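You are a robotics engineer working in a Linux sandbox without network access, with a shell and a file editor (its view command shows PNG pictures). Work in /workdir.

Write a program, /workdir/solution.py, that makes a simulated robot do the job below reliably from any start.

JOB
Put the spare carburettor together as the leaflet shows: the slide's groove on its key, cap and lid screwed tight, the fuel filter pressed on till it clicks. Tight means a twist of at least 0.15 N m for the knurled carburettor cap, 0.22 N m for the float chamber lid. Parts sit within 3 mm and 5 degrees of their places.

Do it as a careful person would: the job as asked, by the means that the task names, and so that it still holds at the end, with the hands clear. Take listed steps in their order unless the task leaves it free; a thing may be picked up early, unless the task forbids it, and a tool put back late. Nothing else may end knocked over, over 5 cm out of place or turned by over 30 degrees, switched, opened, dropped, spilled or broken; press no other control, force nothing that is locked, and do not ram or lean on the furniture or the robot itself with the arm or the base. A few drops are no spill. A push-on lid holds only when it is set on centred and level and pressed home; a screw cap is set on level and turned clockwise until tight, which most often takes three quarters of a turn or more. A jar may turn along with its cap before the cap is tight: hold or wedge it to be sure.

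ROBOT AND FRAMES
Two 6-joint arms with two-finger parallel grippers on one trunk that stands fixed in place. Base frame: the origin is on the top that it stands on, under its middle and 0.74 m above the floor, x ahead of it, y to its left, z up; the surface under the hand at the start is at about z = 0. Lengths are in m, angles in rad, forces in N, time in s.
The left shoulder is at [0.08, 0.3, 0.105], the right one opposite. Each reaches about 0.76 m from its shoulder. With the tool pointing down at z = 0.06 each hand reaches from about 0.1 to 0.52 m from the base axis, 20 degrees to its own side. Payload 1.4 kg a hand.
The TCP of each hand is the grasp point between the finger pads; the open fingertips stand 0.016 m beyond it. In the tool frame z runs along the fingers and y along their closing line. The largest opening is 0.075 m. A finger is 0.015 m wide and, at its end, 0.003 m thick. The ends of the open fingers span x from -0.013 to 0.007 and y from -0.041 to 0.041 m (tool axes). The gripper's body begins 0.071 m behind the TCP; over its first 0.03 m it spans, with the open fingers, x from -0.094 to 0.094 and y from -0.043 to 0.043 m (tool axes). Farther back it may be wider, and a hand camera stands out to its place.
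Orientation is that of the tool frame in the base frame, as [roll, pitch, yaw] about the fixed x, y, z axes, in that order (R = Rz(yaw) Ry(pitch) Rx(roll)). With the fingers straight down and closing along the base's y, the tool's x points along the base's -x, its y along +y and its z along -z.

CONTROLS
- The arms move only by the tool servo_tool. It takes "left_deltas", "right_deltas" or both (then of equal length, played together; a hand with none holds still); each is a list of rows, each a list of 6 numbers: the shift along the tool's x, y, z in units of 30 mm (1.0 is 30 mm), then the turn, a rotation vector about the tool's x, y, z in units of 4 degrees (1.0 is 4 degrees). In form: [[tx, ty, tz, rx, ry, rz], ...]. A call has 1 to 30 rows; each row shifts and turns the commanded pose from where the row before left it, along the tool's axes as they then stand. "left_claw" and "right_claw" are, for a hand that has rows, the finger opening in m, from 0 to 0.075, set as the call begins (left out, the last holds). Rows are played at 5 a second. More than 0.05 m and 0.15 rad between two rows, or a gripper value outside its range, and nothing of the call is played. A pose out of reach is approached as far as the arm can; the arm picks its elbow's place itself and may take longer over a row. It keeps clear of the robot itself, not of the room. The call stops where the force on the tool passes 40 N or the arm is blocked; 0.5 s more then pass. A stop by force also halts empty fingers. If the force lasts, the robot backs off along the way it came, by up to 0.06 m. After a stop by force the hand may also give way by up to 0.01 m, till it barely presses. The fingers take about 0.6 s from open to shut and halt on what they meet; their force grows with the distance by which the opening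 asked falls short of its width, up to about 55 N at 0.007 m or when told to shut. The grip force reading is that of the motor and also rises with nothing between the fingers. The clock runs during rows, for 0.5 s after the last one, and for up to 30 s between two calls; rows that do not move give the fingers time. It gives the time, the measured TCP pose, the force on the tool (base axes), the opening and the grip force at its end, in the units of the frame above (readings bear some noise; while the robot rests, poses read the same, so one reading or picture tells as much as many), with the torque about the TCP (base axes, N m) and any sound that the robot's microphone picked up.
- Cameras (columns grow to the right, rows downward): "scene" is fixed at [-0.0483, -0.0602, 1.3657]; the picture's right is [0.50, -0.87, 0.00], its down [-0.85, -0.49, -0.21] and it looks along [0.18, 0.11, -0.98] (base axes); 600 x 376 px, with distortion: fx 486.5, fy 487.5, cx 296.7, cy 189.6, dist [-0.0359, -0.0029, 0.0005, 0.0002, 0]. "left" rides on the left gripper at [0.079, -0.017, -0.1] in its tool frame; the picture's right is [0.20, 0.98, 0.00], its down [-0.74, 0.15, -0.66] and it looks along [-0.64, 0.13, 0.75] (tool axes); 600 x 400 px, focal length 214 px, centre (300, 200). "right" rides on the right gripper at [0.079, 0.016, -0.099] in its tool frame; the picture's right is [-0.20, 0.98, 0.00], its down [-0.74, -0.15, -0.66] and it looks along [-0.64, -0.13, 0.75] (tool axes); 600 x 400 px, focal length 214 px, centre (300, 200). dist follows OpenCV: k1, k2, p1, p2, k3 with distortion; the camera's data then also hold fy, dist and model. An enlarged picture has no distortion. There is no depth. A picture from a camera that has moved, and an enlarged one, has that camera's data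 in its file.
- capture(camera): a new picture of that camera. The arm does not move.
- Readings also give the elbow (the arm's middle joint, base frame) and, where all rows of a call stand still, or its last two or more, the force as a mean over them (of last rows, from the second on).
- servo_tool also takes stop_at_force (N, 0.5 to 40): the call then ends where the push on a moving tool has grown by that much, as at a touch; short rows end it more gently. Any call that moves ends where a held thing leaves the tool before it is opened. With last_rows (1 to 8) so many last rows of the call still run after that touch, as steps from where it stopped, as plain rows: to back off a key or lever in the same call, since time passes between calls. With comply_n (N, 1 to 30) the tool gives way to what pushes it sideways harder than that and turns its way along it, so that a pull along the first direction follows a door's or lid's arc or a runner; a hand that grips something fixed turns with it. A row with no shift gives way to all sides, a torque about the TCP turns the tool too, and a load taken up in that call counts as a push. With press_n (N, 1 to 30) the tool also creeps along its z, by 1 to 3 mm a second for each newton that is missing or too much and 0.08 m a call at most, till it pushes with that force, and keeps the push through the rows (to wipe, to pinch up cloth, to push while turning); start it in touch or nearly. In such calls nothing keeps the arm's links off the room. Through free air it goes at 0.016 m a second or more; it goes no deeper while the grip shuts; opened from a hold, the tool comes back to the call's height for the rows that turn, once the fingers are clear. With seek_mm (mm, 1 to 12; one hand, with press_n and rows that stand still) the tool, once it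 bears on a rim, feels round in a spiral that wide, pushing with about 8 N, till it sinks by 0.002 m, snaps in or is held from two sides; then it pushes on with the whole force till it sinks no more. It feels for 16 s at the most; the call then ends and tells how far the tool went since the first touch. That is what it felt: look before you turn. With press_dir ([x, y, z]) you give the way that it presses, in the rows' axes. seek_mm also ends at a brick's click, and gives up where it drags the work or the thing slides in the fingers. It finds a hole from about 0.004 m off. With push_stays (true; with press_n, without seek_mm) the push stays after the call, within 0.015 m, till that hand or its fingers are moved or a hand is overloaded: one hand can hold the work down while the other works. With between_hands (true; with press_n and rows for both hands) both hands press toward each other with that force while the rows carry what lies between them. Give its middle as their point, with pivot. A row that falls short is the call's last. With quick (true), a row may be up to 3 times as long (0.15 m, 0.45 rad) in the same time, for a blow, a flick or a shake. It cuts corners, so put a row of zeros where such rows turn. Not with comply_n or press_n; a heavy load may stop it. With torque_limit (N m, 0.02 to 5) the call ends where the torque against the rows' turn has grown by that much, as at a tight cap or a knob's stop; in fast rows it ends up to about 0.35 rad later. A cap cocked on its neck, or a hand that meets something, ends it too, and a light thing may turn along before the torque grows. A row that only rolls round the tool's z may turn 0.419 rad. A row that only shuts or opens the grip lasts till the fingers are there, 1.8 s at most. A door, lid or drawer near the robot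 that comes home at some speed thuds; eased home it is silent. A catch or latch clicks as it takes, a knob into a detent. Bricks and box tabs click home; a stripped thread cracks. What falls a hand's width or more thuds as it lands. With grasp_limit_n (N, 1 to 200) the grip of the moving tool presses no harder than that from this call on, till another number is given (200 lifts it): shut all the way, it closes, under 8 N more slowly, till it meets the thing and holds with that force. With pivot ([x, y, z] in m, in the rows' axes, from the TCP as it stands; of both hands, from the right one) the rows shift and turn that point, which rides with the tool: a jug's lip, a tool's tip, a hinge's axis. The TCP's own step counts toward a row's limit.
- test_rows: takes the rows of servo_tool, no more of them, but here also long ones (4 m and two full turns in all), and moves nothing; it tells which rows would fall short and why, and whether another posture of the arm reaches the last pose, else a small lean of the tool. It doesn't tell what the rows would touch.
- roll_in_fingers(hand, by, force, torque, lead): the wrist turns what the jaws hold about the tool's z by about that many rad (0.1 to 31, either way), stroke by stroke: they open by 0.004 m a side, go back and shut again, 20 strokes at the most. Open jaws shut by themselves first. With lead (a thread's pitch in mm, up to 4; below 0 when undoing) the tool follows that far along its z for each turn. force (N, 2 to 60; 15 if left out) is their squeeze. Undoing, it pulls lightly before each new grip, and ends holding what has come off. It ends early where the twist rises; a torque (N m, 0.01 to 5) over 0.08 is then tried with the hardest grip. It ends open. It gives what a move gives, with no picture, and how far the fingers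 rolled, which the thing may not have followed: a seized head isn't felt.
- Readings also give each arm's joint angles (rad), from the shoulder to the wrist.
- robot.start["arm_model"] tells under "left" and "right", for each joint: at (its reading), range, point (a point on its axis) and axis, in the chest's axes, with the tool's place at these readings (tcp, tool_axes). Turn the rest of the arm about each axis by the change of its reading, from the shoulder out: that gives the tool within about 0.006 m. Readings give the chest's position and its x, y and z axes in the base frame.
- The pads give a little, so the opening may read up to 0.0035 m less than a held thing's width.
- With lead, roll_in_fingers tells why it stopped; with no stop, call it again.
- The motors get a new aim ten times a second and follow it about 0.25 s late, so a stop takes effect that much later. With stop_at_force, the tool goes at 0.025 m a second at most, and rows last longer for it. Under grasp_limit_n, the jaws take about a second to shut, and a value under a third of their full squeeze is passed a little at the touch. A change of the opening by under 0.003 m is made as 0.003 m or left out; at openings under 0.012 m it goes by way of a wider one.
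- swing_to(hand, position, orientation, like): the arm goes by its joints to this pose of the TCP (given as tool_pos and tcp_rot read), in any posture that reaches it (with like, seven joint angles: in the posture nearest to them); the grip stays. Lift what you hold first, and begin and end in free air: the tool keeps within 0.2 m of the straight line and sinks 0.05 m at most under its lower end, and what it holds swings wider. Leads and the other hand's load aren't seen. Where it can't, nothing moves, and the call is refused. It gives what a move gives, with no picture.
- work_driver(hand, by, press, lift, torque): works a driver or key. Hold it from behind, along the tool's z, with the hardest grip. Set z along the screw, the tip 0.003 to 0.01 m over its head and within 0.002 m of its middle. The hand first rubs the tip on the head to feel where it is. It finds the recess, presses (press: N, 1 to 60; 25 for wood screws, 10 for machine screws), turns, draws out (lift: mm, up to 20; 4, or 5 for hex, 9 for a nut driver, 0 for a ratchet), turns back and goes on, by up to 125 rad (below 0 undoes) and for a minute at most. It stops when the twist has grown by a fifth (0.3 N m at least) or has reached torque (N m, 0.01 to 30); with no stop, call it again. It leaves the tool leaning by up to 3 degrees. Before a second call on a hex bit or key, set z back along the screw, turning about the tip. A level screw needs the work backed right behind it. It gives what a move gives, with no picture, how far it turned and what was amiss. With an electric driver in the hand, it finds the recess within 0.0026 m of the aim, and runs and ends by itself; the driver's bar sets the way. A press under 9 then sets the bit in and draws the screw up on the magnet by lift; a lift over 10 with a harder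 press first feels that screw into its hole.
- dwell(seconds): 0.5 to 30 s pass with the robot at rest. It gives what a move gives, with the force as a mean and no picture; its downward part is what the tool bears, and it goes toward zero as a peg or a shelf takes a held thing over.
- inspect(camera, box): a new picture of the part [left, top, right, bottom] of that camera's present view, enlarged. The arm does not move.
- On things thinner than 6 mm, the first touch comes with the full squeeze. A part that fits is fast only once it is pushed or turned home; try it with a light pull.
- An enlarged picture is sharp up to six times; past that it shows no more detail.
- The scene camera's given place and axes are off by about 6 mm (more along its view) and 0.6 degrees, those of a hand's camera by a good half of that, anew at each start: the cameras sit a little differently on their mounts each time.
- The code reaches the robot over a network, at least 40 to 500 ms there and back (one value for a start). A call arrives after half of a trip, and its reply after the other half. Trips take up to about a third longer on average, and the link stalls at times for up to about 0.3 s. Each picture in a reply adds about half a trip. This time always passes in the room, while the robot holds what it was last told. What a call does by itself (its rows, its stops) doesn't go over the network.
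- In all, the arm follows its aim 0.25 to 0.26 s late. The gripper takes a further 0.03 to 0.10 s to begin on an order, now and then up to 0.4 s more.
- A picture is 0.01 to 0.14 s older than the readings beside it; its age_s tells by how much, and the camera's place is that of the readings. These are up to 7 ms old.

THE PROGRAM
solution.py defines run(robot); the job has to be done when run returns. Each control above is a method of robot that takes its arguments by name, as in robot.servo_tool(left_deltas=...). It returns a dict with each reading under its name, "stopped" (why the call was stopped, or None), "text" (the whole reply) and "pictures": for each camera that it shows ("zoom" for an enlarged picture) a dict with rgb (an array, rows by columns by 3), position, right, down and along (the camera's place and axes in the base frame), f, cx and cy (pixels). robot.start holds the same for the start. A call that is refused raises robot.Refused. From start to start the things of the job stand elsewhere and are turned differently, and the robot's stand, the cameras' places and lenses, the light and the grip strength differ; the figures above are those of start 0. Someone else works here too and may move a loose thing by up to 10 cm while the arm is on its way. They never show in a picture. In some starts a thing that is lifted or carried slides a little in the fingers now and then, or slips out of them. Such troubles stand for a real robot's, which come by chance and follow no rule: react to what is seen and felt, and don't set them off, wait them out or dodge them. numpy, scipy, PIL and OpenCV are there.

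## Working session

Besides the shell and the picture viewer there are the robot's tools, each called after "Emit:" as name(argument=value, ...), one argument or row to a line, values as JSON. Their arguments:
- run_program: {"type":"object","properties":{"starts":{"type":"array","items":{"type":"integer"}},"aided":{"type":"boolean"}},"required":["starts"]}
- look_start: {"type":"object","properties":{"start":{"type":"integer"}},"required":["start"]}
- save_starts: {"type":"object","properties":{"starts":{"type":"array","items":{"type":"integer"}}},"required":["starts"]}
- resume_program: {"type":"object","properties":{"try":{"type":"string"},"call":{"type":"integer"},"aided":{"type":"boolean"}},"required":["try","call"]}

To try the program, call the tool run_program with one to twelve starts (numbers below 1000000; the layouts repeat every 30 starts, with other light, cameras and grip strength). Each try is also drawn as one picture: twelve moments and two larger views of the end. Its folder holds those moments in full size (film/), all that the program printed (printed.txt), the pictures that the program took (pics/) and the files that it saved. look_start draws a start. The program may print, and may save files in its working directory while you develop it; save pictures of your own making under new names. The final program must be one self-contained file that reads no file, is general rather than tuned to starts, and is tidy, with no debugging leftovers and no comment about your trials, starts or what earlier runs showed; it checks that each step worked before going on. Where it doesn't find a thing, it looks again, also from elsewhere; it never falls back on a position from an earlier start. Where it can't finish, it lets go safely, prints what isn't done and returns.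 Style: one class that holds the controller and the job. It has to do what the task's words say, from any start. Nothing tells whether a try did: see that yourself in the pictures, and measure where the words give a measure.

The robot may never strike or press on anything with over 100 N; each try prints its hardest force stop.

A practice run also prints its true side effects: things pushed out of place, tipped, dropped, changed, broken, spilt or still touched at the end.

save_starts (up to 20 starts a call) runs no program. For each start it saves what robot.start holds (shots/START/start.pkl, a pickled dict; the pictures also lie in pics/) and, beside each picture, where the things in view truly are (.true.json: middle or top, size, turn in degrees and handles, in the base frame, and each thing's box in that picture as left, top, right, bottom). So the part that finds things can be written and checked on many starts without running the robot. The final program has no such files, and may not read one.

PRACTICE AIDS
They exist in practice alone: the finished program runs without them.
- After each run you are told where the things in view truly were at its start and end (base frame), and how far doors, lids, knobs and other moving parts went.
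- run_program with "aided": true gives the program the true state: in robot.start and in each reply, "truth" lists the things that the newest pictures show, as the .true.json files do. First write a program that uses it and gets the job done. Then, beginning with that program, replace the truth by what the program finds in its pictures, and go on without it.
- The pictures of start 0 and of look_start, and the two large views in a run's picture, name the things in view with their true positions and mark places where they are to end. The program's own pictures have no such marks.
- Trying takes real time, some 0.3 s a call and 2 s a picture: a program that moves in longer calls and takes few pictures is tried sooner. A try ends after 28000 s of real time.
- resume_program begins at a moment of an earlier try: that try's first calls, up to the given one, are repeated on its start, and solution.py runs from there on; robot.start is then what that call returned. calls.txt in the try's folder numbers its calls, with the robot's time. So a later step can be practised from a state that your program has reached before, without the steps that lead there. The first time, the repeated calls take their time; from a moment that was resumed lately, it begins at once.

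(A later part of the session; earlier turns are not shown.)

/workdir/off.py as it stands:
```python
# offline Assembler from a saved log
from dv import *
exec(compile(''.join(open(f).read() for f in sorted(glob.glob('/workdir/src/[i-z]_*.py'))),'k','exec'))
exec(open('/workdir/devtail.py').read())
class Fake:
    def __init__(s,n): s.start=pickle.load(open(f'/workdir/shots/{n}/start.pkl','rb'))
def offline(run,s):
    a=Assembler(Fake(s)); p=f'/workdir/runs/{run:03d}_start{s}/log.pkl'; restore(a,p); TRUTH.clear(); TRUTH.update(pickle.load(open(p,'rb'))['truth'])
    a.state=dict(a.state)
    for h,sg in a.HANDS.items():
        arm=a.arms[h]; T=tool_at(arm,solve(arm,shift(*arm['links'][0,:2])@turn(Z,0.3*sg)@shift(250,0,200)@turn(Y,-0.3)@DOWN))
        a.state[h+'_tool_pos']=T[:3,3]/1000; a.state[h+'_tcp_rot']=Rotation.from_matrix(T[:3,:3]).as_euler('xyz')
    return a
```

```bash
cd /workdir; cat src/b_vis.py src/e_find.py
```

```text
# ------------------------------------------------------------------ shapes and their edges

def shape(rings=(), walls=(), lines=(), tubes=(), hulls=()):
    """A thing's edges and the solids that hide them; round pieces lie about the z axis.

    rings: (radius, z, side), with side 1 or -1 for the near or the far half alone;
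    walls: (radius, z, radius, z); lines: pairs of points; tubes: (inner radius, outer
    radius, bottom, top); hulls: sets of corner points.
    """
    own = np.eye(4)
    return dict(rings=[(own, *r) for r in rings], walls=[(own, *w) for w in walls],
                lines=[(own, np.array(ends, float)) for ends in lines],
                tubes=[(own, *t) for t in tubes],
                hulls=[(own, np.unique(ConvexHull(h).equations.round(6), axis=0)) for h in hulls])


def join(*pieces):
    """One shape from pairs of a pose and a shape."""
    return {kind: [(T @ item[0], *item[1:]) for T, piece in pieces for item in piece[kind]]
            for kind in ('rings', 'walls', 'lines', 'tubes', 'hulls')}


def corners(xs, ys, zs):
    return np.stack(grid(xs, ys, zs), 1).astype(float)


def chain(points):
    return list(zip(points[:-1], points[1:]))


def hidden(solid, P, eye, slack=0.25):
    """Which of the points P the shape hides from the eye."""
    reach = norm(eye - P, axis=1)
    rays = (eye - P) / reach[:, None]
    out = np.zeros(len(P), bool)
    for T, inner, outer, bottom, top in solid['tubes']:
        o, d = (P - T[:3, 3]) @ T[:3, :3], rays @ T[:3, :3] + 1e-9
        flat = (d[:, :2] ** 2).sum(1)
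        mid = -(o[:, :2] * d[:, :2]).sum(1) / flat
        half_out, half_in = (np.sqrt(np.maximum(mid ** 2 - ((o[:, :2] ** 2).sum(1) - r * r) / flat, 0))
                             for r in (outer - slack, inner + slack))
        ends = np.sort((np.array([bottom + slack, top - slack]) - o[:, 2:]) / d[:, 2:])
        enter = np.maximum(np.maximum(mid - half_out, ends[:, 0]), 0)
        leave = np.minimum(np.minimum(mid + half_out, ends[:, 1]), reach)
        out |= (leave > enter) & ((inner == 0) | (enter < mid - half_in) | (leave > mid + half_in))
    for T, planes in solid['hulls']:
        o, d = (P - T[:3, 3]) @ T[:3, :3], rays @ T[:3, :3] @ planes[:, :3].T + 1e-9
        t = -(o @ planes[:, :3].T + planes[:, 3] + slack) / d
        out |= (np.minimum(np.where(d > 0, t, np.inf).min(1), reach)
                > np.maximum(np.where(d < 0, t, 0).max(1), 0))
    return out


def outline(thing, eye, spacing):
    """Points and directions of the edges that the thing shows to the eye, in its own frame."""
    points, ways = [], []

    def add_line(T, a, b):
        n = max(2, int(norm(b - a) / spacing))
        points.append(place(T, a + np.outer((np.arange(n) + 0.5) / n, b - a)))
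        ways.append(np.tile(T[:3, :3] @ unit(b - a), (n, 1)))

    for T, radius, z, side in thing['rings']:
        P = ring(radius, z, max(8, int(2 * PI * radius / spacing)))
        P = P[side * ((place(inv(T), [eye]) - P) * P)[:, :2].sum(1) >= 0]
        points.append(place(T, P))
        ways.append(unit(np.cross(Z, P)) @ T[:3, :3].T)
    for T, r0, z0, r1, z1 in thing['walls']:
        e = place(inv(T), [eye])[0]
        level = (r0 + (r1 - r0) * (e[2] - z0) / (z1 - z0)) / (np.hypot(*e[:2]) + 1e-9)
        if abs(level) < 0.95:
            for a in np.arctan2(e[1], e[0]) + np.arccos(level) * np.array([1, -1]):
                out = np.array([np.cos(a), np.sin(a), 0])
                add_line(T, r0 * out + z0 * Z, r1 * out + z1 * Z)
    for T, ends in thing['lines']:
        add_line(T, *ends)
    points, ways = np.vstack(points), np.vstack(ways)
    shown = ~hidden(thing, points, eye)
    return points[shown], ways[shown]


# ------------------------------------------------------------------ pictures

def make_view(picture, camera, cover):
    """A picture with its camera's pose and the shape of whatever stands before the lens."""
    rgb = picture['rgb'].astype(np.float32) / 255
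    return dict(rgb=rgb, soft=cv2.GaussianBlur(np.sqrt(rgb + 0.01), (0, 0), 0.8), camera=camera,
                f=picture['f'], centre=np.array([picture['cx'], picture['cy']]) - 0.5, cover=cover)


def project(view, P):
    Q = (P - view['camera'][:3, 3]) @ view['camera'][:3, :3]
    return Q[..., :2] / np.maximum(Q[..., 2:], 1) * view['f'] + view['centre']


def ground(view, uv, z):
    """Where the rays through the pixels meet the level z."""
    uv = np.atleast_2d(uv)
    rays = np.c_[(uv - view['centre']) / view['f'], np.ones(len(uv))] @ view['camera'][:3, :3].T
    eye = view['camera'][:3, 3]
    return eye + rays * (z - eye[2]) / np.minimum(rays[:, 2:], -1e-3)


def sample(image, uv):
    uv = uv.astype(np.float32)
    return cv2.remap(image, uv[..., 0], uv[..., 1], cv2.INTER_LINEAR, borderMode=cv2.BORDER_REPLICATE)


def in_sight(view, P):
    uv = project(view, P)
    inside = (uv > 2).all(1) & (uv < np.array(view['rgb'].shape[1::-1]) - 3).all(1)
    return inside & ~hidden(view['cover'], P, view['camera'][:3, 3], -1.0)


def edges_in(view, thing, T, spacing):
    """The thing's visible edge points: in the world, in the picture, and their normals there."""
    P, ways = outline(thing, place(inv(T), [view['camera'][:3, 3]])[0], spacing)
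    P, ways = place(T, P), ways @ T[:3, :3].T
    shown = in_sight(view, P)
    P, ways = P[shown], ways[shown]
    uv = project(view, P)
    return P, uv, unit(project(view, P + 0.1 * ways) - uv) @ np.array([[0, 1], [-1, 0]])


def nearest_edge(view, uv, normals, sigma):
    """Offset along each normal to the likeliest edge in the picture, and a weight for it."""
    reach = np.ceil(2.5 * sigma) + 2
    steps = np.arange(-reach, reach + 0.1, 0.5)
    spots = uv[:, None] + steps[:, None] * normals[:, None]
    along = (normals @ np.array([[0, 1], [-1, 0]]))[:, None]
    line = sum(sample(view['soft'], spots + k * along) for k in (-1.5, 0, 1.5)) / 3
    slope, steps = norm(line[:, 4:] - line[:, :-4], axis=2) / 2, steps[3:-3]
    mid = slope[:, 1:-1]
    peaks = (mid > slope[:, :-2]) & (mid >= slope[:, 2:])
    merit = peaks * mid / (mid + 0.03) * np.exp(-0.5 * (steps / sigma) ** 2)
    i, j = np.arange(len(uv)), merit.argmax(1)
    a, b, c = slope[i, j], slope[i, j + 1], slope[i, j + 2]
    found = merit[i, j] > 0
    offset = steps[j] + 0.25 * (a - c) / np.minimum(a - 2 * b + c, -1e-9)
    return found * offset, found * b * b / (b * b + 0.015 ** 2)


def edge_terms(view, thing, T, sigma, spacing):
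    """Edge points, their miss in sigmas, its change with a shift of each point, and weights."""
    P, uv, normals = edges_in(view, thing, T, spacing)
    if len(P) == 0:
        return P, np.zeros(0), P, np.zeros(0)
    R = view['camera'][:3, :3]
    Q = (P - view['camera'][:3, 3]) @ R
    pixels = max(1.0, sigma * view['f'] / np.median(Q[:, 2]))
    offset, weight = nearest_edge(view, uv, normals, pixels)
    change = np.c_[normals, -(normals * Q[:, :2]).sum(1) / Q[:, 2]] * view['f'] / Q[:, 2:]
    return P, offset / pixels, change @ R.T / pixels, weight


def match(view, thing, T, sigma, spacing):
    """How well the shape's edges lie on the picture's as it stands, from 0 to 1."""
    _, miss, _, weight = edge_terms(view, thing, T, sigma, spacing)
    return (weight / (1 + 4 * miss ** 2)).sum() / (len(miss) + 4)


def fit_edges(views, thing, T, sigmas, leeway=(20, 20, 20, .3, .3, .3), spacing=1.0):
    """Moves the shape from T onto its edges in the views; gives the pose and a score in 0..1.

    sigmas: how far off (mm) edges are looked for in each round; leeway: how far the pose
    is expected to lie from T, in world axes.
    """
    start, stiff = T, 1 / np.array(leeway, float) ** 2
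    things = thing if isinstance(thing, list) else [thing] * len(views)
    for sigma in sigmas:
        terms = [edge_terms(view, shown, T, sigma, spacing) for view, shown in zip(views, things)]
        P, miss, change, weight = (np.concatenate(part) for part in zip(*terms))
        if len(P) < 12:
            return start, 0.0
        A = np.c_[change, np.cross(P - T[:3, 3], change)]
        gone = np.r_[T[:3, 3] - start[:3, 3], to_six(T @ inv(start))[3:]]
        step = np.zeros(6)
        for _ in range(5):
            w = weight / (1 + 4 * (miss - A @ step) ** 2)
            step = np.linalg.solve((A.T * w) @ A + np.diag(stiff), (A.T * w) @ miss - stiff * gone)
        T = pose(T[:3, 3] + step[:3], from_six(step)[:3, :3] @ T[:3, :3])
    return T, w.mean()


def edge_maps(view, pixels):
    """How clear an edge of each of twelve directions is, on a grid that is that many pixels wide."""
    small = cv2.resize(view['soft'], None, fx=1 / pixels, fy=1 / pixels, interpolation=cv2.INTER_AREA)
    du, dv = (cv2.Sobel(small, -1, k, 1 - k, scale=1 / 8) for k in (1, 0))
    maps = []
    for a in np.arange(12) * PI / 12:
        across, along = norm(du * np.cos(a) + dv * np.sin(a), axis=2), norm(dv * np.cos(a) - du * np.sin(a), axis=2)
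        clear = np.maximum(across - 1.5 * along, 0)
        maps.append(cv2.blur(cv2.dilate(np.float32(clear / (clear + 0.015)), np.ones((3, 3))), (3, 3)))
    return np.array(maps)


def slide_about(view, thing, guesses, reach, grain=0.6):
    """Shifts each guess, level and by up to reach mm, to where it best matches the edges.

    Gives the shifted poses, the best first.
    """
    pixels = max(1.0, grain * view['f'] / norm(guesses[0][:3, 3] - view['camera'][:3, 3]))
    n = int(reach / grain)
    maps = np.pad(edge_maps(view, pixels), ((0, 0), (n + 1, n + 1), (n + 1, n + 1)))
    windows = np.lib.stride_tricks.sliding_window_view(maps, (2 * n + 1, 2 * n + 1), (1, 2))
    found = []
    for T in guesses:
        P, uv, normals = edges_in(view, thing, T, 3 * grain)
        if len(P) < 12:
            continue
        way = np.round(np.arctan2(normals[:, 1], normals[:, 0]) * 12 / PI).astype(int) % 12
        u, v = ((uv.T + 0.5) / pixels + 1).astype(int)
        merit = windows[way, v, u].sum(0) / (len(P) + 5)
        moved = (np.array(np.unravel_index(merit.argmax(), merit.shape))[::-1] - n) * pixels
        middle = P.mean(0)
        found.append((merit.max(), pose(ground(view, project(view, middle) + moved, middle[2])[0] - middle) @ T))
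    return [T for _, T in sorted(found, key=lambda item: -item[0])]


# ------------------------------------------------------------------ finding things

def open_table(view, solid):
    """Which pixels show the table, not too far off and not hidden by the gripper or the solid."""
    height, width = view['rgb'].shape[:2]
    v, u = grid(np.arange(2, height, 4), np.arange(2, width, 4))
    P, eye = ground(view, np.c_[u, v], 16), view['camera'][:3, 3]
    shown = (norm(P - eye, axis=1) < 2.1 * eye[2]) & ~hidden(join((shift(), view['cover']), (shift(), solid)), P, eye, -3)
    return cv2.resize(np.uint8(shown).reshape(height // 4, -1), (width, height), interpolation=cv2.INTER_NEAREST) > 0


def find_boards(views, solid):
    """The poses of the two wooden boards, the left one first."""
    xs, ys = np.arange(0, 640, 4.0), np.arange(-640, 640, 4.0)
    cells = corners(xs, ys, (9,)).reshape(len(xs), len(ys), 3)
    votes, looks = np.zeros((2, *cells.shape[:2]), np.float32)
    for view in views:
        red, blue = hues(view)
        shown = np.pad(open_table(view, solid)[1:-1, 1:-1], 1)
        uv = project(view, cells)
        votes += sample(np.float32(shown * np.where(red - blue > 0.3, 1, -1)), uv)
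        looks += sample(np.float32(shown), uv)
    wood, found = votes / np.maximum(looks, 1), []
    about = corners(np.arange(-140, 141, 4), np.arange(-140, 141, 4), (0,))
    yaws = np.arange(-45, 46, 3) * DEG
    stamps = [(np.abs(place(turn(Z, -yaw), about)[:, :2]) < (95, 100)).all(1).reshape(71, 71) for yaw in yaws]
    merit = np.array([cv2.filter2D(wood, -1, np.float32(stamp / stamp.sum()), borderType=cv2.BORDER_CONSTANT)
                      for stamp in stamps])
    for _ in range(2):
        k, i, j = np.unravel_index(merit.argmax(), merit.shape)
        if merit[k, i, j] > 0.4:
            T = shift(xs[i], ys[j]) @ turn(Z, yaws[k])
            found.append(fit_edges(views, BOARD, T, (4, 3, 2, 1.5), (5, 5, .01, 1e-4, 1e-4, .05), 4)[0])
        merit[:, norm(cells - cells[i, j], axis=2) < 170] = 0
    return sorted(found, key=lambda T: -T[1, 3])


def find_leaflet(views, solid, beyond):
    """The leaflet's pose, by its white margins, or None; its foot stands past that x."""
    slope = np.array([0.5, 0, 0.866])
    foot = np.outer(np.linspace(-200, 200, 21), Y) + 2 * Z
    sides = [np.outer(np.linspace(10, 90, 5), slope) + side * 210 * Y for side in (1, -1)]
    inner = np.vstack([foot + 5 * slope, sides[0] - 5 * Y, sides[1] + 5 * Y])
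    outer = np.vstack([foot - 7 * X, sides[0] + 7 * Y, sides[1] - 7 * Y])
    x, y, yaw = grid(np.arange(beyond, beyond + 200, 4), np.arange(-200, 330, 6), np.arange(-18, 19, 2) * DEG)
    poses = (shift(x, y) @ turn(Z, yaw)).astype(np.float32)
    points = [place(poses, P).reshape(-1, 19 * len(P), 3) for P in (inner, outer)]
    steps, looks = 0, 0
    for view in views:
        light = np.log(view['rgb'][..., 2] + 0.03)
        light[~np.pad(open_table(view, solid)[1:-1, 1:-1], 1)] = np.nan
        step = np.subtract(*(sample(light, project(view, P)) for P in points)).reshape(len(poses), -1)
        steps, looks = steps + np.nan_to_num(np.clip(step, -0.3, 0.3)), looks + np.isfinite(step)
    merit = (steps / np.maximum(looks, 1)).mean(1) / 0.3
    return poses[merit.argmax()].astype(float) if merit.max() > 0.35 else None


def colour_mask(view, name):
    """The pixels that have the colour by which the part is found."""
    red, blue = hues(view)
    if name == 'spring':
        return (blue + red / 2 > 0.17) & (blue - red > 0.4)
    if name == 'washer':
        return (red > 0.3) & (red + blue > 0.15)
    if name == 'filter':
        light = np.log(view['rgb'][..., 2] + 0.03)
        small = np.uint8(60 * (cv2.resize(light, None, fx=0.25, fy=0.25, interpolation=cv2.INTER_AREA) + 3.6))
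        around = cv2.resize(cv2.medianBlur(small, 21), light.shape[::-1]) / 60 - 3.6
        return (light - around > 0.25) & (np.abs(red) + np.abs(blue) < 0.3)
    return (blue < -0.55) & (red + blue < -0.3)


def spring_view(view, near):
    """The view with nothing in it but the outline of the spring, if that shows near the point."""
    size = view['f'] / norm(near - view['camera'][:3, 3])
    mask = cv2.morphologyEx(np.uint8(colour_mask(view, 'spring')), cv2.MORPH_CLOSE, np.ones((int(1.5 * size) | 1,) * 2))
    found = [p for p in patches(mask, 12 * size ** 2) if norm(p - project(view, near), axis=1).min() < 14 * size]
    return mask_view(view, np.vstack(found) if found else [(0, 0)])


def spots_of(view, shown, name):
    """Places where a patch of the part's colour shows, the largest patch first."""
    mask = cv2.morphologyEx(np.uint8(colour_mask(view, name) & shown), cv2.MORPH_CLOSE, np.ones((5, 5)))
    spots = []
    for pixels in patches(mask, 12):
        middle = ground(view, (pixels.min(0) + pixels.max(0)) / 2, 15)[0]
        size = view['f'] / norm(middle - view['camera'][:3, 3])
        if len(pixels) > PARTS[name]['patch'] * size ** 2 and np.ptp(pixels, axis=0).max() < 100 * size:
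            spots.append(middle)
    return spots


def oriented(view, T):
    """The slide's pose, with its open end and its groove where the view shows them."""
    thing, eye = PARTS['slide']['shape'], view['camera'][:3, 3]
    reverse = shift(z=PARTS['slide']['length']) @ DOWN
    facing = max((T, T @ reverse), key=lambda T: T[:3, 2] @ (eye - T[:3, 3]))
    if unit(place(inv(facing @ reverse), [eye])[0])[2] < -0.25:
        facing = fit_edges([view], thing, facing, (.7, .5, .4), (1, 1, 1, .02, .02, .02), 0.6)[0]
        T = facing if match(view, BORE, facing, 0.6, 0.5) > 0.35 else facing @ reverse
    if tilt_of(T) > 0.7:
        return T
    return max(T @ turn(Z, np.arange(0, 360, 2) * DEG), key=lambda T: match(view, NOTCH, T, 0.4, 0.3))


def support(flats, point):
    """Height of the highest of the flat things under the point; a flat is a pose and its half sizes."""
    return max([0.0] + [T[2, 3] for T, half in flats if (np.abs(place(inv(T), [point])[0, :2]) < half).all()])


def bedded(name, T, eye, flats):
    """The part's pose, moved along the line of sight until it rests on what is under it."""
    for _ in range(2):
        P = place(T, hull_points(PARTS[name]['shape']))
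        low = P[:, 2].min()
        foot = np.average(P, 0, np.exp((low - P[:, 2]) / 1.5))
        T = pose((foot - eye) * (support(flats, foot) - low) / (foot - eye)[2]) @ T
    return T


def recognise(view, name, spot, flats, reach=18):
    """The part's pose near the spot that best explains the view, and its score."""
    thing, eye = PARTS[name]['shape'], view['camera'][:3, 3]
    levels = [support(flats, spot + P) for P in ring(PARTS[name]['radius'] + 10, 0, 8)]
    ways = [resting(name, 0)] * (name != 'needle')
    ways += [resting(name, PI / 2, yaw) for yaw in np.arange(0, 360, 12) * DEG if name != 'washer']
    if np.ptp(levels) > 0:
        ways += [resting(name, tilt * DEG, yaw) for tilt in (12, 24) for yaw in YAWS[::3] if PARTS[name]['radius'] > 15]
    guesses = []
    for way in ways:
        middle = ground(view, project(view, spot), support(flats, spot) + place(way, [PARTS[name]['length'] / 2 * Z])[0, 2])[0]
        guesses.append(shift(*middle[:2], support(flats, spot)) @ way)
    if name == 'spring':
        view = spring_view(view, spot)
    grain = max(0.6, norm(spot - eye) / view['f'])
    fits = [(guesses[0], 0.0)]
    for T in slide_about(view, thing, np.array(guesses), reach, grain)[:4]:
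        for sigmas in ((1.5, 1, .7), (.7, .5, .4)):
            T, score = fit_edges([view], thing, bedded(name, T, eye, flats), sigmas, (4, 4, 1, .1, .1, .3), 0.8)
        fits.append((T, score * min(1, 0.3 + in_sight(view, place(T, hull_points(thing))).mean())))
    return max(fits, key=lambda fit: fit[1])


def colour_share(view, name, T):
    """How much of the part's middle shows its own colour."""
    red, blue = hues(view)
    grey = np.abs(red) + np.abs(blue) < 0.3
    mask = colour_mask(view, name) if name in ('slide', 'spring', 'float', 'washer') else grey
    _, inner, outer, bottom, top = max(PARTS[name]['shape']['tubes'], key=lambda tube: tube[2] * (tube[4] - tube[3]))
    P = np.vstack([ring(outer - 1.8, z) for z in np.linspace(bottom + 1, top - 1, 4)])
    return sample(np.float32(mask), project(view, place(T, P))[None]).mean()
```

```bash
cd /workdir; cp -r src old/src_ctx5; cat lg.sh; ls runs/026_start6 | head -30; ./lg.sh 26 6 lid 200 | cut -c1-220 | tail -60; cat t31.py | head -40
```

```text
#!/bin/bash
# lg.sh RUN START PART [head]
awk -v p="======= $3" '/^=======/{on=($0==p)} on' /workdir/runs/$(printf %03d $1)_start$2/out.txt | grep -v -E " (settle|scores|wide|survey)" | cut -c1-${W:-190} | head -${4:-60}
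after_cap.pkl
after_float.pkl
after_lid.pkl
after_needle.pkl
after_prepare.pkl
after_slide.pkl
after_spring.pkl
after_washer.pkl
calls.txt
film
film.png
log.pkl
out.txt
printed.txt
solution.py
 1136 #566 body 0.55 [ 0.05 -1.11 -0.76 -0.01  0.01 -0.07]
 1136 #567 held lid 0.59 [-0.09  0.19  0.  ] [ 0.09  0.02 -0.  ] 50.10 16.30
 1144 #571 body 0.56 [-0.86 -0.48 -0.27  0.01 -0.01  0.07]
 1144 #572 held lid 0.57 [-0.03  0.06  0.  ] [ 0.05  0.02 -0.06] 50.10 16.20
 1157 #580 sunk [0.45 1.1  0.98 1.63 1.79 1.83]
 1157 #581 held lid 0.60 [ 0.07 -0.19  0.  ] [-0.61  0.01  0.09] 50.10 16.50
 1157 #581 inserted [-0.82  0.4   1.75] 66
 1163 #583 strokes right [ 10. -65.]
 1169 #586 lying lid 0.63 [-1.13 -0.36  1.23 -0.12 -0.56  0.09]
   stroke 1180 right tool [ -1.3  -32.48  86.26] lag [ 0.19  0.08 -0.82] F [2.5, 1.6, 0.2] None T [0.01, 0.01, 0.07] gap 49.6 57.9 []
 1182 #592 turned 74.42 65.79 False
 1185 #594 lying lid 0.60 [-0.46 -0.04  1.81 -0.09 -0.57 -0.02]
   stroke 1196 right tool [ -1.12 -32.06  85.37] lag [-0.48 -0.35 -0.12] F [0.3, 0.1, 1.0] None T [0.34, -0.39, 0.04] gap 49.4 58.3 []
 1198 #600 turned 148.21 65.59 False
 1201 #602 lying lid 0.62 [-0.26  0.05  1.42 -0.04 -0.49  0.  ]
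   stroke 1212 right tool [ -2.11 -31.55  85.48] lag [ 0.26 -0.78 -0.53] F [4.7, 2.8, 1.3] None T [-0.29, 0.43, 0.08] gap 49.8 57.7 []
 1214 #608 turned 223.34 65.38 False
 1218 #610 lying lid 0.62 [ 0.17 -0.15  1.57 -0.04 -0.58 -0.01]
   stroke 1228 right tool [ -1.81 -32.17  84.39] lag [ 0.13 -0.34  0.36] F [3.4, 2.7, 2.3] None T [-0.19, 0.14, 0.08] gap 49.1 57.8 []
 1230 #616 turned 298.06 65.17 False
 1234 #618 lying lid 0.62 [-0.42  0.21  1.45 -0.01 -0.63  0.05]
   stroke 1242 right tool [ -1.72 -32.07  83.91] lag [-0.39 -0.22  0.66] F [2.1, 1.7, 4.0] None T [0.06, -0.07, 0.03] gap 49.7 58.0 []
 1244 #622 turned 372.50 64.97 False
 1247 #624 lying lid 0.61 [ 0.29 -0.18  1.38 -0.07 -0.57 -0.01]
   stroke 1258 right tool [ -1.7  -32.48  85.32] lag [-0.1  -0.   -0.95] F [4.8, 1.0, 5.2] None T [0.0, 0.06, 0.11] gap 49.4 57.9 []
 1260 #630 turned 447.10 64.76 False
 1263 #632 lying lid 0.61 [-0.14  0.13  1.51  0.05 -0.54 -0.  ]
   stroke 1274 right tool [ -1.52 -31.66  85.34] lag [-0.44 -0.66 -1.16] F [0.1, -0.4, 0.0] None T [-0.17, 0.33, 0.06] gap 49.7 58.2 []
 1276 #638 turned 521.93 64.55 False
 1279 #640 lying lid 0.61 [ 0.4  -0.1   1.69 -0.1  -0.62  0.02]
   stroke 1289 right tool [ -1.52 -31.77  83.59] lag [-0.04 -0.67  0.33] F [3.5, 2.6, 1.0] None T [0.05, -0.09, 0.04] gap 49.3 57.1 []
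 1291 #646 turned 596.43 64.34 False
 1294 #648 lying lid 0.62 [ 0.09  0.15  1.58  0.03 -0.58  0.03]
   stroke 1305 right tool [ -1.41 -32.17  84.  ] lag [-0.05 -0.12 -0.28] F [3.6, 4.3, 2.9] None T [-0.36, 0.48, 0.09] gap 49.8 58.5 []
 1307 #654 turned 671.44 64.13 False
 1311 #656 lying lid 0.61 [-0.27 -0.12  1.66 -0.12 -0.53  0.04]
   stroke 1321 right tool [ -1.89 -31.9   84.12] lag [ 0.17 -0.53 -0.58] F [-2.7, -1.8, -1.7] None T [0.24, -0.28, 0.0] gap 49.1 57.8 []
 1323 #662 turned 745.81 63.93 False
 1326 #664 lying lid 0.62 [-0.05  0.19  1.65  0.01 -0.63 -0.01]
   stroke 1337 right tool [ -0.84 -32.85  84.12] lag [-0.99  0.66 -0.79] F [1.8, 1.2, 3.3] None T [0.22, -0.38, -0.01] gap 49.7 58.0 []
 1338 #670 turned 819.61 63.72 False
 1342 #672 lying lid 0.61 [ 0.03  0.37  1.47  0.05 -0.61  0.05]
   stroke 1352 right tool [ -1.31 -31.88  83.1 ] lag [-0.46  0.04  0.01] F [3.2, 3.5, -0.2] None T [-0.19, 0.29, 0.07] gap 49.5 58.0 []
 1355 #678 turned 894.45 63.52 False
 1358 #680 lying lid 0.60 [-0.13 -0.37  1.59 -0.17 -0.66  0.02]
   stroke 1368 right tool [ -2.39 -31.12  80.82] lag [ 0.52 -1.13  2.  ] F [1.1, -0.7, 0.5] None T [-0.31, 0.32, 0.05] gap 49.8 58.1 []
 1370 #686 turned 969.36 63.31 False
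 1373 #688 lying lid 0.61 [ 0.03 -0.23  1.5  -0.07 -0.67  0.03]
   stroke 1384 right tool [ -1.72 -31.46  82.81] lag [-0.15 -0.97 -0.01] F [4.0, 4.2, 1.5] None T [-0.34, 0.41, 0.02] gap 49.1 57.5 []
 1386 #694 turned 1044.50 63.30 False
 1390 #696 lying lid 0.60 [ 0.36  0.02  1.22 -0.03 -0.63 -0.06]
   ! servo_tool stopped in row 6 (right hand): the torque grew by the amount asked; the commanded pose is now the measured one []
   stroke 1399 right tool [ -0.43 -33.27  82.18] lag [0. 0. 0.] F [-3.9, -5.3, -0.1] None T [0.54, -0.29, -0.26] gap 49.8 57.7 []
   tighten 1401 right tool [ -0.44 -33.35  82.41] lag [-1.05  0.89  0.55] F [0.8, 3.2, -0.3] [1.75, 2.85, 0.58] T [-0.52, 0.22, 0.35] gap 49.8 57.7 []
   tighten 1402 right tool [ -0.46 -33.53  82.46] lag [-1.03  1.07  0.53] F [2.2, 4.5, 1.0] [3.56, 5.21, 1.07] T [-0.45, 0.11, 0.54] gap 49.8 57.8 []
 1404 #704 turned 1080.83 63.30 True
 1408 #707 body 0.19 [ 0.26 -0.27 -0.4   0.   -0.    0.49]
 1408 #708 site lid 0.53 [ 0.21  0.07  2.18  2.89  0.17 -0.  ]
   TRUE lid [  0. -32.  77.] yaw -115.0 tilt 0 [0.063, 0.09] {}
CHECKPOINT lid 708
from off import *
import re
def jac(arm,q):
    T=tool_at(arm,q); M=tool_at(arm,q+1e-4*np.eye(6))
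    return np.c_[(M[:,:3,3]-T[:3,3])/1000,to_six(M@inv(T))[:,3:]]/1e-4   # joint x wrench
for s,sel in ((4,range(0,7)),(6,list(range(0,7))+list(range(56,63)))):
    D=load(26,s); L=[e for e in D['log'] if e['tag']=='press']; lines=open(f'/workdir/runs/026_start{s}/out.txt').read().split('\n')
    rows=[]
    for i,l in enumerate(lines):
        if l.endswith(' press') and len(rows)<70:
            m=lines[i-2]; z=float(m.split()[0][1:]); hand=m.split()[2]
            F=eval(re.search(r'F (\[.*?\])',m).group(1)); Tq=eval(re.search(r' T (\[.*?\])',m).group(1)); rows.append((z,hand,np.r_[F,Tq]))
    for k,((z,hand,W),e) in enumerate(zip(rows,L)):
        arm=D['arms'][hand]; q=solve(arm,e['tools'][hand]); 
        if z==91: T0=e['tools'][hand]; t0=jac(arm,q)@W
        if k in sel: print(s,z,'dq mrad',((solve(arm,shift(z=z-91)@T0)-q)*1000).round(),'tau',jac(arm,q)@W,'Fz',W[2], 'lever',jac(arm,q)[:,2] if z==91 else '')
    if s==6:
        D['log']=[e for e in D['log'] if e['t']<1900]; pickle.dump(D,open(f'/workdir/runs/026_start{s}/log.pkl','wb'))
```

```bash
cd /workdir; ./lg.sh 26 6 filter 60 | cut -c1-260; ./lg.sh 26 7 lid 100 | cut -c1-220 | head -70
```

```text
======= filter
 1418 #711 spot 0.69 filter [ 225.06 -266.12    9.38] 90.05
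 1418 #711 plan filter right [  0. -65.] 11.00 -0.88 -0.20 None
 1428 #714 lying filter 0.66 [-0.28  0.94 -1.44  0.06  0.71  0.  ]
 1432 #717 lying filter 0.63 [ 0.34 -0.32 -0.42 -0.26 -0.7  -0.  ]
 1440 #721 grip 18.60 57.60
 1443 #723 held filter 0.54 [-0.03  1.47  0.42] [ 0.21  0.14 -0.71] 18.60 58.00
 1443 #723 seat ease -0.16 78
 1464 #726 body 0.42 [ 0.87 -0.81  0.84 -0.04  0.   -0.61]
 1464 #727 held filter 0.57 [-0.    0.07  0.05] [-0.17 -0.03  0.27] 18.60 58.40
 1471 #731 body 0.46 [ 1.07 -1.3   0.86 -0.02 -0.01 -0.27]
 1471 #732 held filter 0.60 [ 0.    0.01 -0.02] [-0.02 -0.    0.03] 18.60 58.00
   z91.0 1479 right tool [ -9.94 -33.3  123.32] lag [-0.43  0.19 -0.54] F [-0.4, 1.7, 1.0] [-0.69, 1.25, 1.05] T [-0.05, -0.06, 0.01] gap 18.6 58.1 []
[]
 1479 #737 press
   TRUE filter [  1. -31. 116.] yaw 179.0 tilt 1 [0.091, 0.14] {}
   z89.5 1481 right tool [-10.42 -33.32 122.23] lag [ 0.06  0.22 -0.94] F [-0.3, 0.9, 0.2] [-0.13, 0.4, 0.61] T [-0.01, -0.02, 0.0] gap 18.6 58.0 []
[]
   z88.0 1483 right tool [ -9.92 -32.73 121.21] lag [-0.45 -0.36 -1.45] F [-0.4, -1.4, 0.9] [-0.62, -0.55, 1.31] T [-0.01, -0.02, -0.01] gap 18.6 58.0 []
[]
 1483 #740 press
   TRUE filter [  1. -31. 114.] yaw 179.0 tilt 1 [0.089, 0.138] {}
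   z86.5 1485 right tool [ -9.43 -33.86 119.55] lag [-0.96  0.76 -1.25] F [-2.4, -1.8, 3.1] [-2.23, -2.17, 2.25] T [0.06, 0.05, -0.02] gap 18.6 58.2 []
[]
   z85.0 1486 right tool [ -9.71 -33.86 119.16] lag [-0.67  0.78 -2.36] F [-0.7, 0.5, 4.3] [-1.23, 1.39, 3.63] T [-0.08, 0.11, 0.03] gap 18.6 57.8 []
[]
 1486 #743 press
   TRUE filter [  0. -32. 112.] yaw -180.0 tilt 1 [0.087, 0.137] {}
   z83.5 1488 right tool [ -9.51 -34.07 118.35] lag [-0.88  1.   -3.06] F [-2.7, 1.1, 3.7] [-3.13, 2.4, 4.62] T [-0.1, 0.1, 0.04] gap 18.6 58.8 []
[]
   z82.0 1490 right tool [ -9.7  -33.98 117.33] lag [-0.69  0.92 -3.57] F [-2.8, 1.2, 5.1] [-4.1, 1.42, 6.23] T [-0.08, 0.18, 0.07] gap 18.6 58.3 []
[]
 1490 #746 press
   TRUE filter [  0. -32. 110.] yaw -180.0 tilt 1 [0.086, 0.135] {}
   z80.5 1492 right tool [-10.08 -33.97 117.13] lag [-0.31  0.94 -4.88] F [-1.7, 0.2, 5.9] [-2.02, -0.07, 5.3] T [-0.07, 0.1, 0.01] gap 18.6 57.6 []
[]
   z79.0 1494 right tool [ -9.68 -34.47 116.33] lag [-0.72  1.46 -5.58] F [-4.3, 0.3, 7.4] [-4.74, 0.64, 7.42] T [-0.09, 0.16, 0.02] gap 18.6 57.7 []
[]
 1494 #749 press
   TRUE filter [  0. -32. 110.] yaw 180.0 tilt 0 [0.085, 0.134] {}
   z77.5 1496 right tool [ -9.66 -34.36 115.96] lag [-0.73  1.38 -6.69] F [-4.7, -1.8, 7.9] [-5.2, -1.85, 8.73] T [-0.05, 0.13, -0.04] gap 18.6 58.2 []
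[]
   z76.0 1497 right tool [ -9.26 -34.55 115.56] lag [-1.14  1.6  -7.79] F [-6.0, -1.7, 9.0] [-5.25, -1.92, 8.99] T [-0.07, 0.12, 0.0] gap 18.6 57.9 []
[]
 1497 #752 press
   TRUE filter [  0. -32. 109.] yaw 180.0 tilt 1 [0.085, 0.134] {}
   z74.5 1500 right tool [ -8.37 -34.53 115.16] lag [-2.05  1.62 -8.9 ] F [-6.0, -2.2, 8.6] [-6.16, -1.65, 9.22] T [-0.06, 0.16, 0.01] gap 18.6 58.6 []
[]
   z73.0 1501 right tool [ -7.48 -34.42 114.75] lag [ -2.96   1.54 -10.01] F [-5.7, -0.9, 9.4] [-5.74, -0.55, 9.62] T [-0.08, 0.11, -0.01] gap 18.6 58.1 []
[]
 1501 #755 press
   TRUE filter [  2. -32. 109.] yaw 180.0 tilt 5 [0.084, 0.134] {}
   z71.5 1503 right tool [ -7.37 -34.21 114.47] lag [ -3.07   1.36 -11.21] F [-5.1, -1.3, 9.7] [-4.82, -1.47, 9.43] T [-0.07, 0.09, 0.0] gap 18.6 57.9 []
[]
 1504 #757 blocked 12.44 [-9.32  0.85]
 1504 #758 held filter 0.67 [ 0.    7.55 -0.11] [ 0.93 -0.11 -3.71] 18.60 58.10
 1504 #758 inserted [-1.99 -0.56 13.94] 78
 1508 #760 body 0.44 [ 0.21 -0.61  1.3  -0.03 -0.01 -0.77]
 1508 #761 held filter 0.66 [-0.    0.18  0.02] [ 0.06  0.01 -0.1 ] 18.60 58.10
 1516 #765 body 0.46 [ 0.57 -1.7   0.96 -0.08 -0.05  0.1 ]
======= lid
  762 #429 spot 0.63 lid [ 192.18 -300.66   13.02] 0.26
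  762 #429 plan lid right [80.  0.] 14.50 0.08 0.12 None
  769 #433 spot 0.60 lid [ 191.06 -301.01   12.03] 0.55
  769 #433 plan lid right [310.   0.] 14.50 0.02 0.07 None
  777 #436 lying lid 0.61 [ 0.15  0.7   1.16 -0.31  0.62 -0.68]
  781 #440 lying lid 0.63 [-0.21 -0.52  0.41 -0.37 -0.12  0.26]
  787 #443 grip 49.40 19.00
  790 #445 held lid 0.65 [-0.37  0.1  -0.01] [ 0.91 -0.01 -0.46] 49.40 19.30
  790 #445 seat ease 0.70 66
  790 #445 NO WAY
  792 #447 held lid 0.63 [-0.02 -0.   -0.  ] [ 0.02  0.01 -0.05] 49.40 19.40
  803 #454 lying lid 0.63 [-0.4  -0.14 -0.8  -0.08  0.26 -0.43]
  811 #457 spot 0.63 lid [ 190.91 -300.8    13.45] 0.25
  811 #457 plan lid right [50.  0.] 14.50 0.07 0.11 None
  819 #461 spot 0.60 lid [ 191.05 -301.15   12.06] 0.23
  819 #461 plan lid right [310.   0.] 14.50 0.09 0.13 None
  826 #464 lying lid 0.62 [-0.16 -0.18  1.05 -0.4   0.38 -0.38]
  831 #468 lying lid 0.63 [ 0.18  0.6   0.21 -0.19 -0.09  0.27]
  838 #472 grip 49.40 19.50
  840 #474 held lid 0.64 [-0.17 -0.28 -0.01] [-0.01 -0.06 -0.27] 49.40 19.70
  840 #474 seat ease 0.69 66
  847 #476 body 0.59 [-0.34 -0.86 -0.38 -0.01  0.04 -0.12]
  847 #477 held lid 0.63 [-0.03  0.18 -0.  ] [-0.02 -0.02  0.19] 49.40 19.90
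  852 #481 body 0.60 [-0.56 -0.25 -0.52  0.01  0.04 -0.09]
  852 #482 held lid 0.63 [0.07 0.02 0.  ] [ 0.05 -0.01 -0.1 ] 49.40 19.30
  859 #488 sunk [ 0.28  0.25 -0.48 -0.42  0.74  1.8 ]
  859 #489 held lid 0.64 [ 0.1  -0.78  0.01] [0.11 0.05 0.6 ] 49.40 19.50
  859 #489 inserted [-0.28 -0.2   1.19] 66
  864 #491 strokes right [ 10. -80.]
  870 #494 lying lid 0.63 [-0.12 -1.19  1.4   0.1  -0.3  -0.  ]
   stroke 877 right tool [ -0.2  -32.57  85.14] lag [ 0.09 -0.65  0.19] F [0.9, 1.5, 0.0] None T [0.06, -0.16, 0.04] gap 49.8 49.7 []
  878 #498 turned 89.13 65.75 False
  882 #500 lying lid 0.62 [-0.82  0.76  1.57 -0.   -0.45  0.05]
   stroke 891 right tool [ -0.31 -32.37  85.11] lag [-0.62 -0.1   0.06] F [2.9, 1.3, 1.1] None T [-0.16, 0.34, 0.08] gap 49.8 49.8 []
  893 #506 turned 178.93 65.50 False
  896 #508 lying lid 0.62 [ 0.47 -0.03  1.84  0.12 -0.53 -0.01]
   stroke 904 right tool [ -0.81 -32.35  85.04] lag [ 0.34 -0.13 -0.2 ] F [2.2, 0.7, 0.3] None T [-0.08, -0.09, 0.07] gap 49.8 49.9 []
  906 #514 turned 268.52 65.25 False
  909 #516 lying lid 0.62 [-0.37  0.17  1.75  0.01 -0.46  0.02]
   stroke 916 right tool [ -0.61 -31.76  84.24] lag [-0.22 -0.56  0.36] F [2.4, 1.1, 0.3] None T [0.06, 0.06, 0.08] gap 49.8 49.6 []
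  917 #520 turned 357.82 65.01 False
  921 #522 lying lid 0.61 [ 0.07  0.04  1.77  0.08 -0.41 -0.  ]
   stroke 927 right tool [ -0.51 -32.36  84.31] lag [-0.26  0.08  0.01] F [3.2, 2.3, 0.3] None T [-0.15, 0.38, 0.09] gap 49.8 50.1 []
  928 #526 turned 447.02 64.76 False
  932 #528 lying lid 0.62 [-0.05 -0.19  1.56 -0.04 -0.41 -0.02]
   stroke 940 right tool [ -0.71 -32.07  84.15] lag [-0.11 -0.4  -0.04] F [0.0, -0.2, -0.3] None T [0.08, -0.24, 0.06] gap 49.8 49.9 []
  942 #534 turned 536.20 64.51 False
  945 #536 lying lid 0.62 [ 0.42 -0.14  1.57  0.02 -0.48  0.  ]
   stroke 953 right tool [ -0.41 -32.56  84.02] lag [-0.   -0.03 -0.19] F [0.3, -0.3, 1.0] None T [0.13, -0.44, 0.05] gap 49.8 50.4 []
  954 #541 turned 625.29 64.26 False
  958 #543 lying lid 0.62 [-0.55  0.21  1.53 -0.07 -0.49 -0.03]
   stroke 965 right tool [ -1.02 -32.24  84.03] lag [ 0.06 -0.12 -0.43] F [5.2, 3.3, -0.1] None T [-0.14, 0.18, 0.1] gap 49.8 49.5 []
  967 #548 turned 715.06 64.01 False
  970 #550 lying lid 0.61 [ 0.16  0.18  1.6  -0.   -0.36 -0.04]
   stroke 979 right tool [ -0.5  -31.88  82.93] lag [-0.29 -0.33  0.42] F [3.1, 1.4, 0.5] None T [-0.11, 0.17, 0.12] gap 49.8 50.0 []
  980 #556 turned 804.25 63.77 False
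  984 #558 lying lid 0.62 [ 0.18 -0.27  1.56 -0.11 -0.58 -0.03]
   stroke 992 right tool [ -0.19 -32.68  83.95] lag [-0.41  0.21 -0.83] F [0.8, 1.1, -0.3] None T [0.13, -0.29, 0.07] gap 49.8 50.0 []
  994 #564 turned 893.43 63.52 False
  998 #566 lying lid 0.62 [-0.12  0.1   1.55 -0.06 -0.58  0.05]
   stroke 1006 right tool [ -0.81 -31.75  82.38] lag [ 0.07 -0.6   0.45] F [0.7, -0.6, -1.1] None T [0.15, -0.41, 0.02] gap 49.8 50.2 []
 1008 #572 turned 982.76 63.30 False
 1011 #574 lying lid 0.62 [ 0.13  0.23  1.58  0.15 -0.62 -0.05]
   stroke 1020 right tool [ -1.02 -31.87  83.32] lag [ 0.4  -0.27 -0.45] F [1.6, 0.2, 1.0] None T [0.05, -0.11, 0.17] gap 49.8 50.5 []
 1021 #580 turned 1071.43 63.30 False
 1024 #582 lying lid 0.61 [ 0.04 -0.31  1.16  0.06 -0.63 -0.01]
   ! servo_tool stopped in row 3 (right hand): the torque grew by the amount asked; the commanded pose is now the measured one []
   stroke 1031 right tool [ -0.91 -32.37  83.2 ] lag [0. 0. 0.] F [-3.3, -2.1, 0.3] None T [0.32, -0.1, -0.35] gap 49.8 50.7 []
   tighten 1032 right tool [ -0.2  -33.49  83.32] lag [-0.34  1.04 -0.44] F [2.0, 2.6, 1.6] [0.38, 1.26, 0.73] T [-0.46, 0.1, 0.21] gap 49.8 49.7 []
```

```bash
cd /workdir; for s in 4 5 6 7; do echo S$s; grep -E "tighten|torque grew|CHECK|TRUE (cap|lid)|strokes|turned.*True" runs/026_start$s/out.txt | sed -E 's/tool \[[^]]*\] lag \[[^]]*\] F \[[^]]*\] (None|\[[^]]*\])//' | cut -c1-120 | head -24; done; cat runs/026_start4/printed.txt | tail -5
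```

```text
S4
CHECKPOINT prepare 87
CHECKPOINT slide 135
CHECKPOINT needle 187
CHECK FAILED spring 72.56088409126433
CHECKPOINT spring 231
  488 #268 strokes left [  75. -145.]
   ! servo_tool stopped in row 4 (left hand): the torque grew by the amount asked; the commanded pose is now the measure
   tighten 609 left  T [-0.08, -0.14, 0.17] gap 33.5 54.8 []
   ! servo_tool stopped in row 3 (left hand): the torque grew by the amount asked; the commanded pose is now the measure
   tighten 621 left  T [-0.03, -0.08, 0.24] gap 33.5 55.3 []
   tighten 622 left  T [-0.15, -0.28, 0.28] gap 33.8 55.4 []
   tighten 623 left  T [0.24, 0.35, 0.25] gap 33.8 55.3 []
   tighten 624 left  T [0.02, 0.04, 0.26] gap 33.8 54.8 []
   tighten 626 left  T [0.08, 0.17, 0.41] gap 33.8 55.0 []
  627 #334 turned 1119.08 83 True
   TRUE cap [ 0. 30. 96.] yaw 25.0 tilt 0 [0.083, 0.109] {}
CHECKPOINT cap 338
CHECKPOINT float 390
CHECKPOINT washer 428
  851 #463 strokes left [  10. -170.]
   ! servo_tool stopped in row 3 (left hand): the torque grew by the amount asked; the commanded pose is now the measure
   tighten 992 left  T [-0.24, -0.19, 0.16] gap 49.7 54.7 []
   ! servo_tool stopped in row 2 (left hand): the torque grew by the amount asked; the commanded pose is now the measure
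   tighten 1004 left  T [-0.12, 0.07, 0.12] gap 49.7 54.9 []
S5
CHECKPOINT prepare 105
CHECKPOINT slide 156
CHECKPOINT needle 210
CHECK FAILED spring 69.25199408287794
CHECKPOINT spring 253
  557 #287 strokes right [180. -40.]
   ! servo_tool stopped in row 3 (right hand): the torque grew by the amount asked; the commanded pose is now the measur
   tighten 700 right  T [-0.08, 0.09, 0.23] gap 33.2 57.9 []
   tighten 701 right  T [-0.45, 0.23, 0.25] gap 33.2 57.7 []
   tighten 702 right  T [-0.19, 0.08, 0.27] gap 33.2 57.6 []
   tighten 704 right  T [-0.44, 0.17, 0.32] gap 33.2 58.0 []
   tighten 705 right  T [-0.21, 0.14, 0.34] gap 33.2 57.8 []
   tighten 706 right  T [-0.05, -0.06, 0.32] gap 33.2 57.6 []
   tighten 708 right  T [-0.26, 0.02, 0.35] gap 33.2 57.7 []
   tighten 709 right  T [-0.37, 0.23, 0.37] gap 33.2 57.7 []
   tighten 710 right  T [-0.22, 0.08, 0.46] gap 33.2 58.1 []
  712 #353 turned 1114.62 83 True
   TRUE cap [ 0. 30. 96.] yaw 64.0 tilt 0 [0.083, 0.109] {}
CHECKPOINT cap 357
CHECKPOINT float 404
CHECKPOINT washer 440
S6
CHECKPOINT prepare 93
CHECKPOINT slide 143
CHECKPOINT needle 228
CHECKPOINT spring 272
  627 #308 strokes left [285. 195.]
   ! servo_tool stopped in row 6 (left hand): the torque grew by the amount asked; the commanded pose is now the measure
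   tighten 836 left  T [-0.13, -0.26, 0.18] gap 33.5 57.8 []
   ! servo_tool stopped in row 3 (left hand): the torque grew by the amount asked; the commanded pose is now the measure
   tighten 850 left  T [-0.06, -0.14, 0.2] gap 33.2 58.3 []
   ! servo_tool stopped in row 3 (left hand): the torque grew by the amount asked; the commanded pose is now the measure
   tighten 863 left  T [0.0, -0.22, 0.11] gap 33.7 58.3 []
   ! servo_tool stopped in row 2 (left hand): the torque grew by the amount asked; the commanded pose is now the measure
   tighten 877 left  T [0.08, -0.01, 0.16] gap 33.9 58.0 []
   ! servo_tool stopped in row 3 (left hand): the torque grew by the amount asked; the commanded pose is now the measure
   tighten 890 left  T [-0.05, -0.27, 0.15] gap 33.8 58.2 []
   ! servo_tool stopped in row 2 (left hand): the torque grew by the amount asked; the commanded pose is now the measure
   tighten 904 left  T [0.03, 0.26, 0.26] gap 33.4 58.5 []
   tighten 905 left  T [-0.15, 0.16, 0.39] gap 33.4 58.0 []
  907 #455 turned 1133.08 83 True
   TRUE cap [ 0. 30. 96.] yaw 91.0 tilt 0 [0.083, 0.109] {}
CHECKPOINT cap 459
CHECKPOINT float 512
CHECKPOINT washer 548
 1163 #583 strokes right [ 10. -65.]
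S7
CHECKPOINT prepare 93
CHECKPOINT slide 141
CHECKPOINT needle 193
CHECKPOINT spring 238
  471 #273 strokes right [165. -55.]
   ! servo_tool stopped in row 4 (right hand): the torque grew by the amount asked; the commanded pose is now the measur
   tighten 598 right  T [-0.14, 0.1, 0.26] gap 33.4 50.0 []
   tighten 599 right  T [0.01, 0.01, 0.24] gap 33.4 49.8 []
   tighten 600 right  T [0.01, 0.02, 0.27] gap 33.4 49.7 []
   tighten 601 right  T [-0.17, 0.3, 0.32] gap 33.4 50.2 []
   tighten 602 right  T [-0.23, 0.19, 0.32] gap 33.4 50.6 []
   tighten 604 right  T [-0.2, 0.12, 0.33] gap 33.4 50.0 []
   tighten 605 right  T [-0.16, 0.06, 0.35] gap 33.4 50.0 []
   tighten 606 right  T [-0.18, 0.31, 0.34] gap 33.4 50.0 []
   tighten 607 right  T [-0.11, 0.23, 0.41] gap 33.8 50.5 []
  608 #333 turned 1115.31 83 True
   TRUE cap [ 0. 30. 96.] yaw -4.0 tilt 0 [0.083, 0.109] {}
CHECKPOINT cap 337
CHECKPOINT float 390
CHECKPOINT washer 426
  864 #491 strokes right [ 10. -80.]
   ! servo_tool stopped in row 3 (right hand): the torque grew by the amount asked; the commanded pose is now the measur
   tighten 1032 right  T [-0.46, 0.1, 0.21] gap 49.8 49.7 []
   ! servo_tool stopped in row 2 (right hand): the torque grew by the amount asked; the commanded pose is now the measur
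['slide', 'needle', 'spring', 'cap', 'float', 'washer', 'lid']
    raise Trouble(f'the {name} does not go in')
<run_path>.Trouble: the filter does not go in
```

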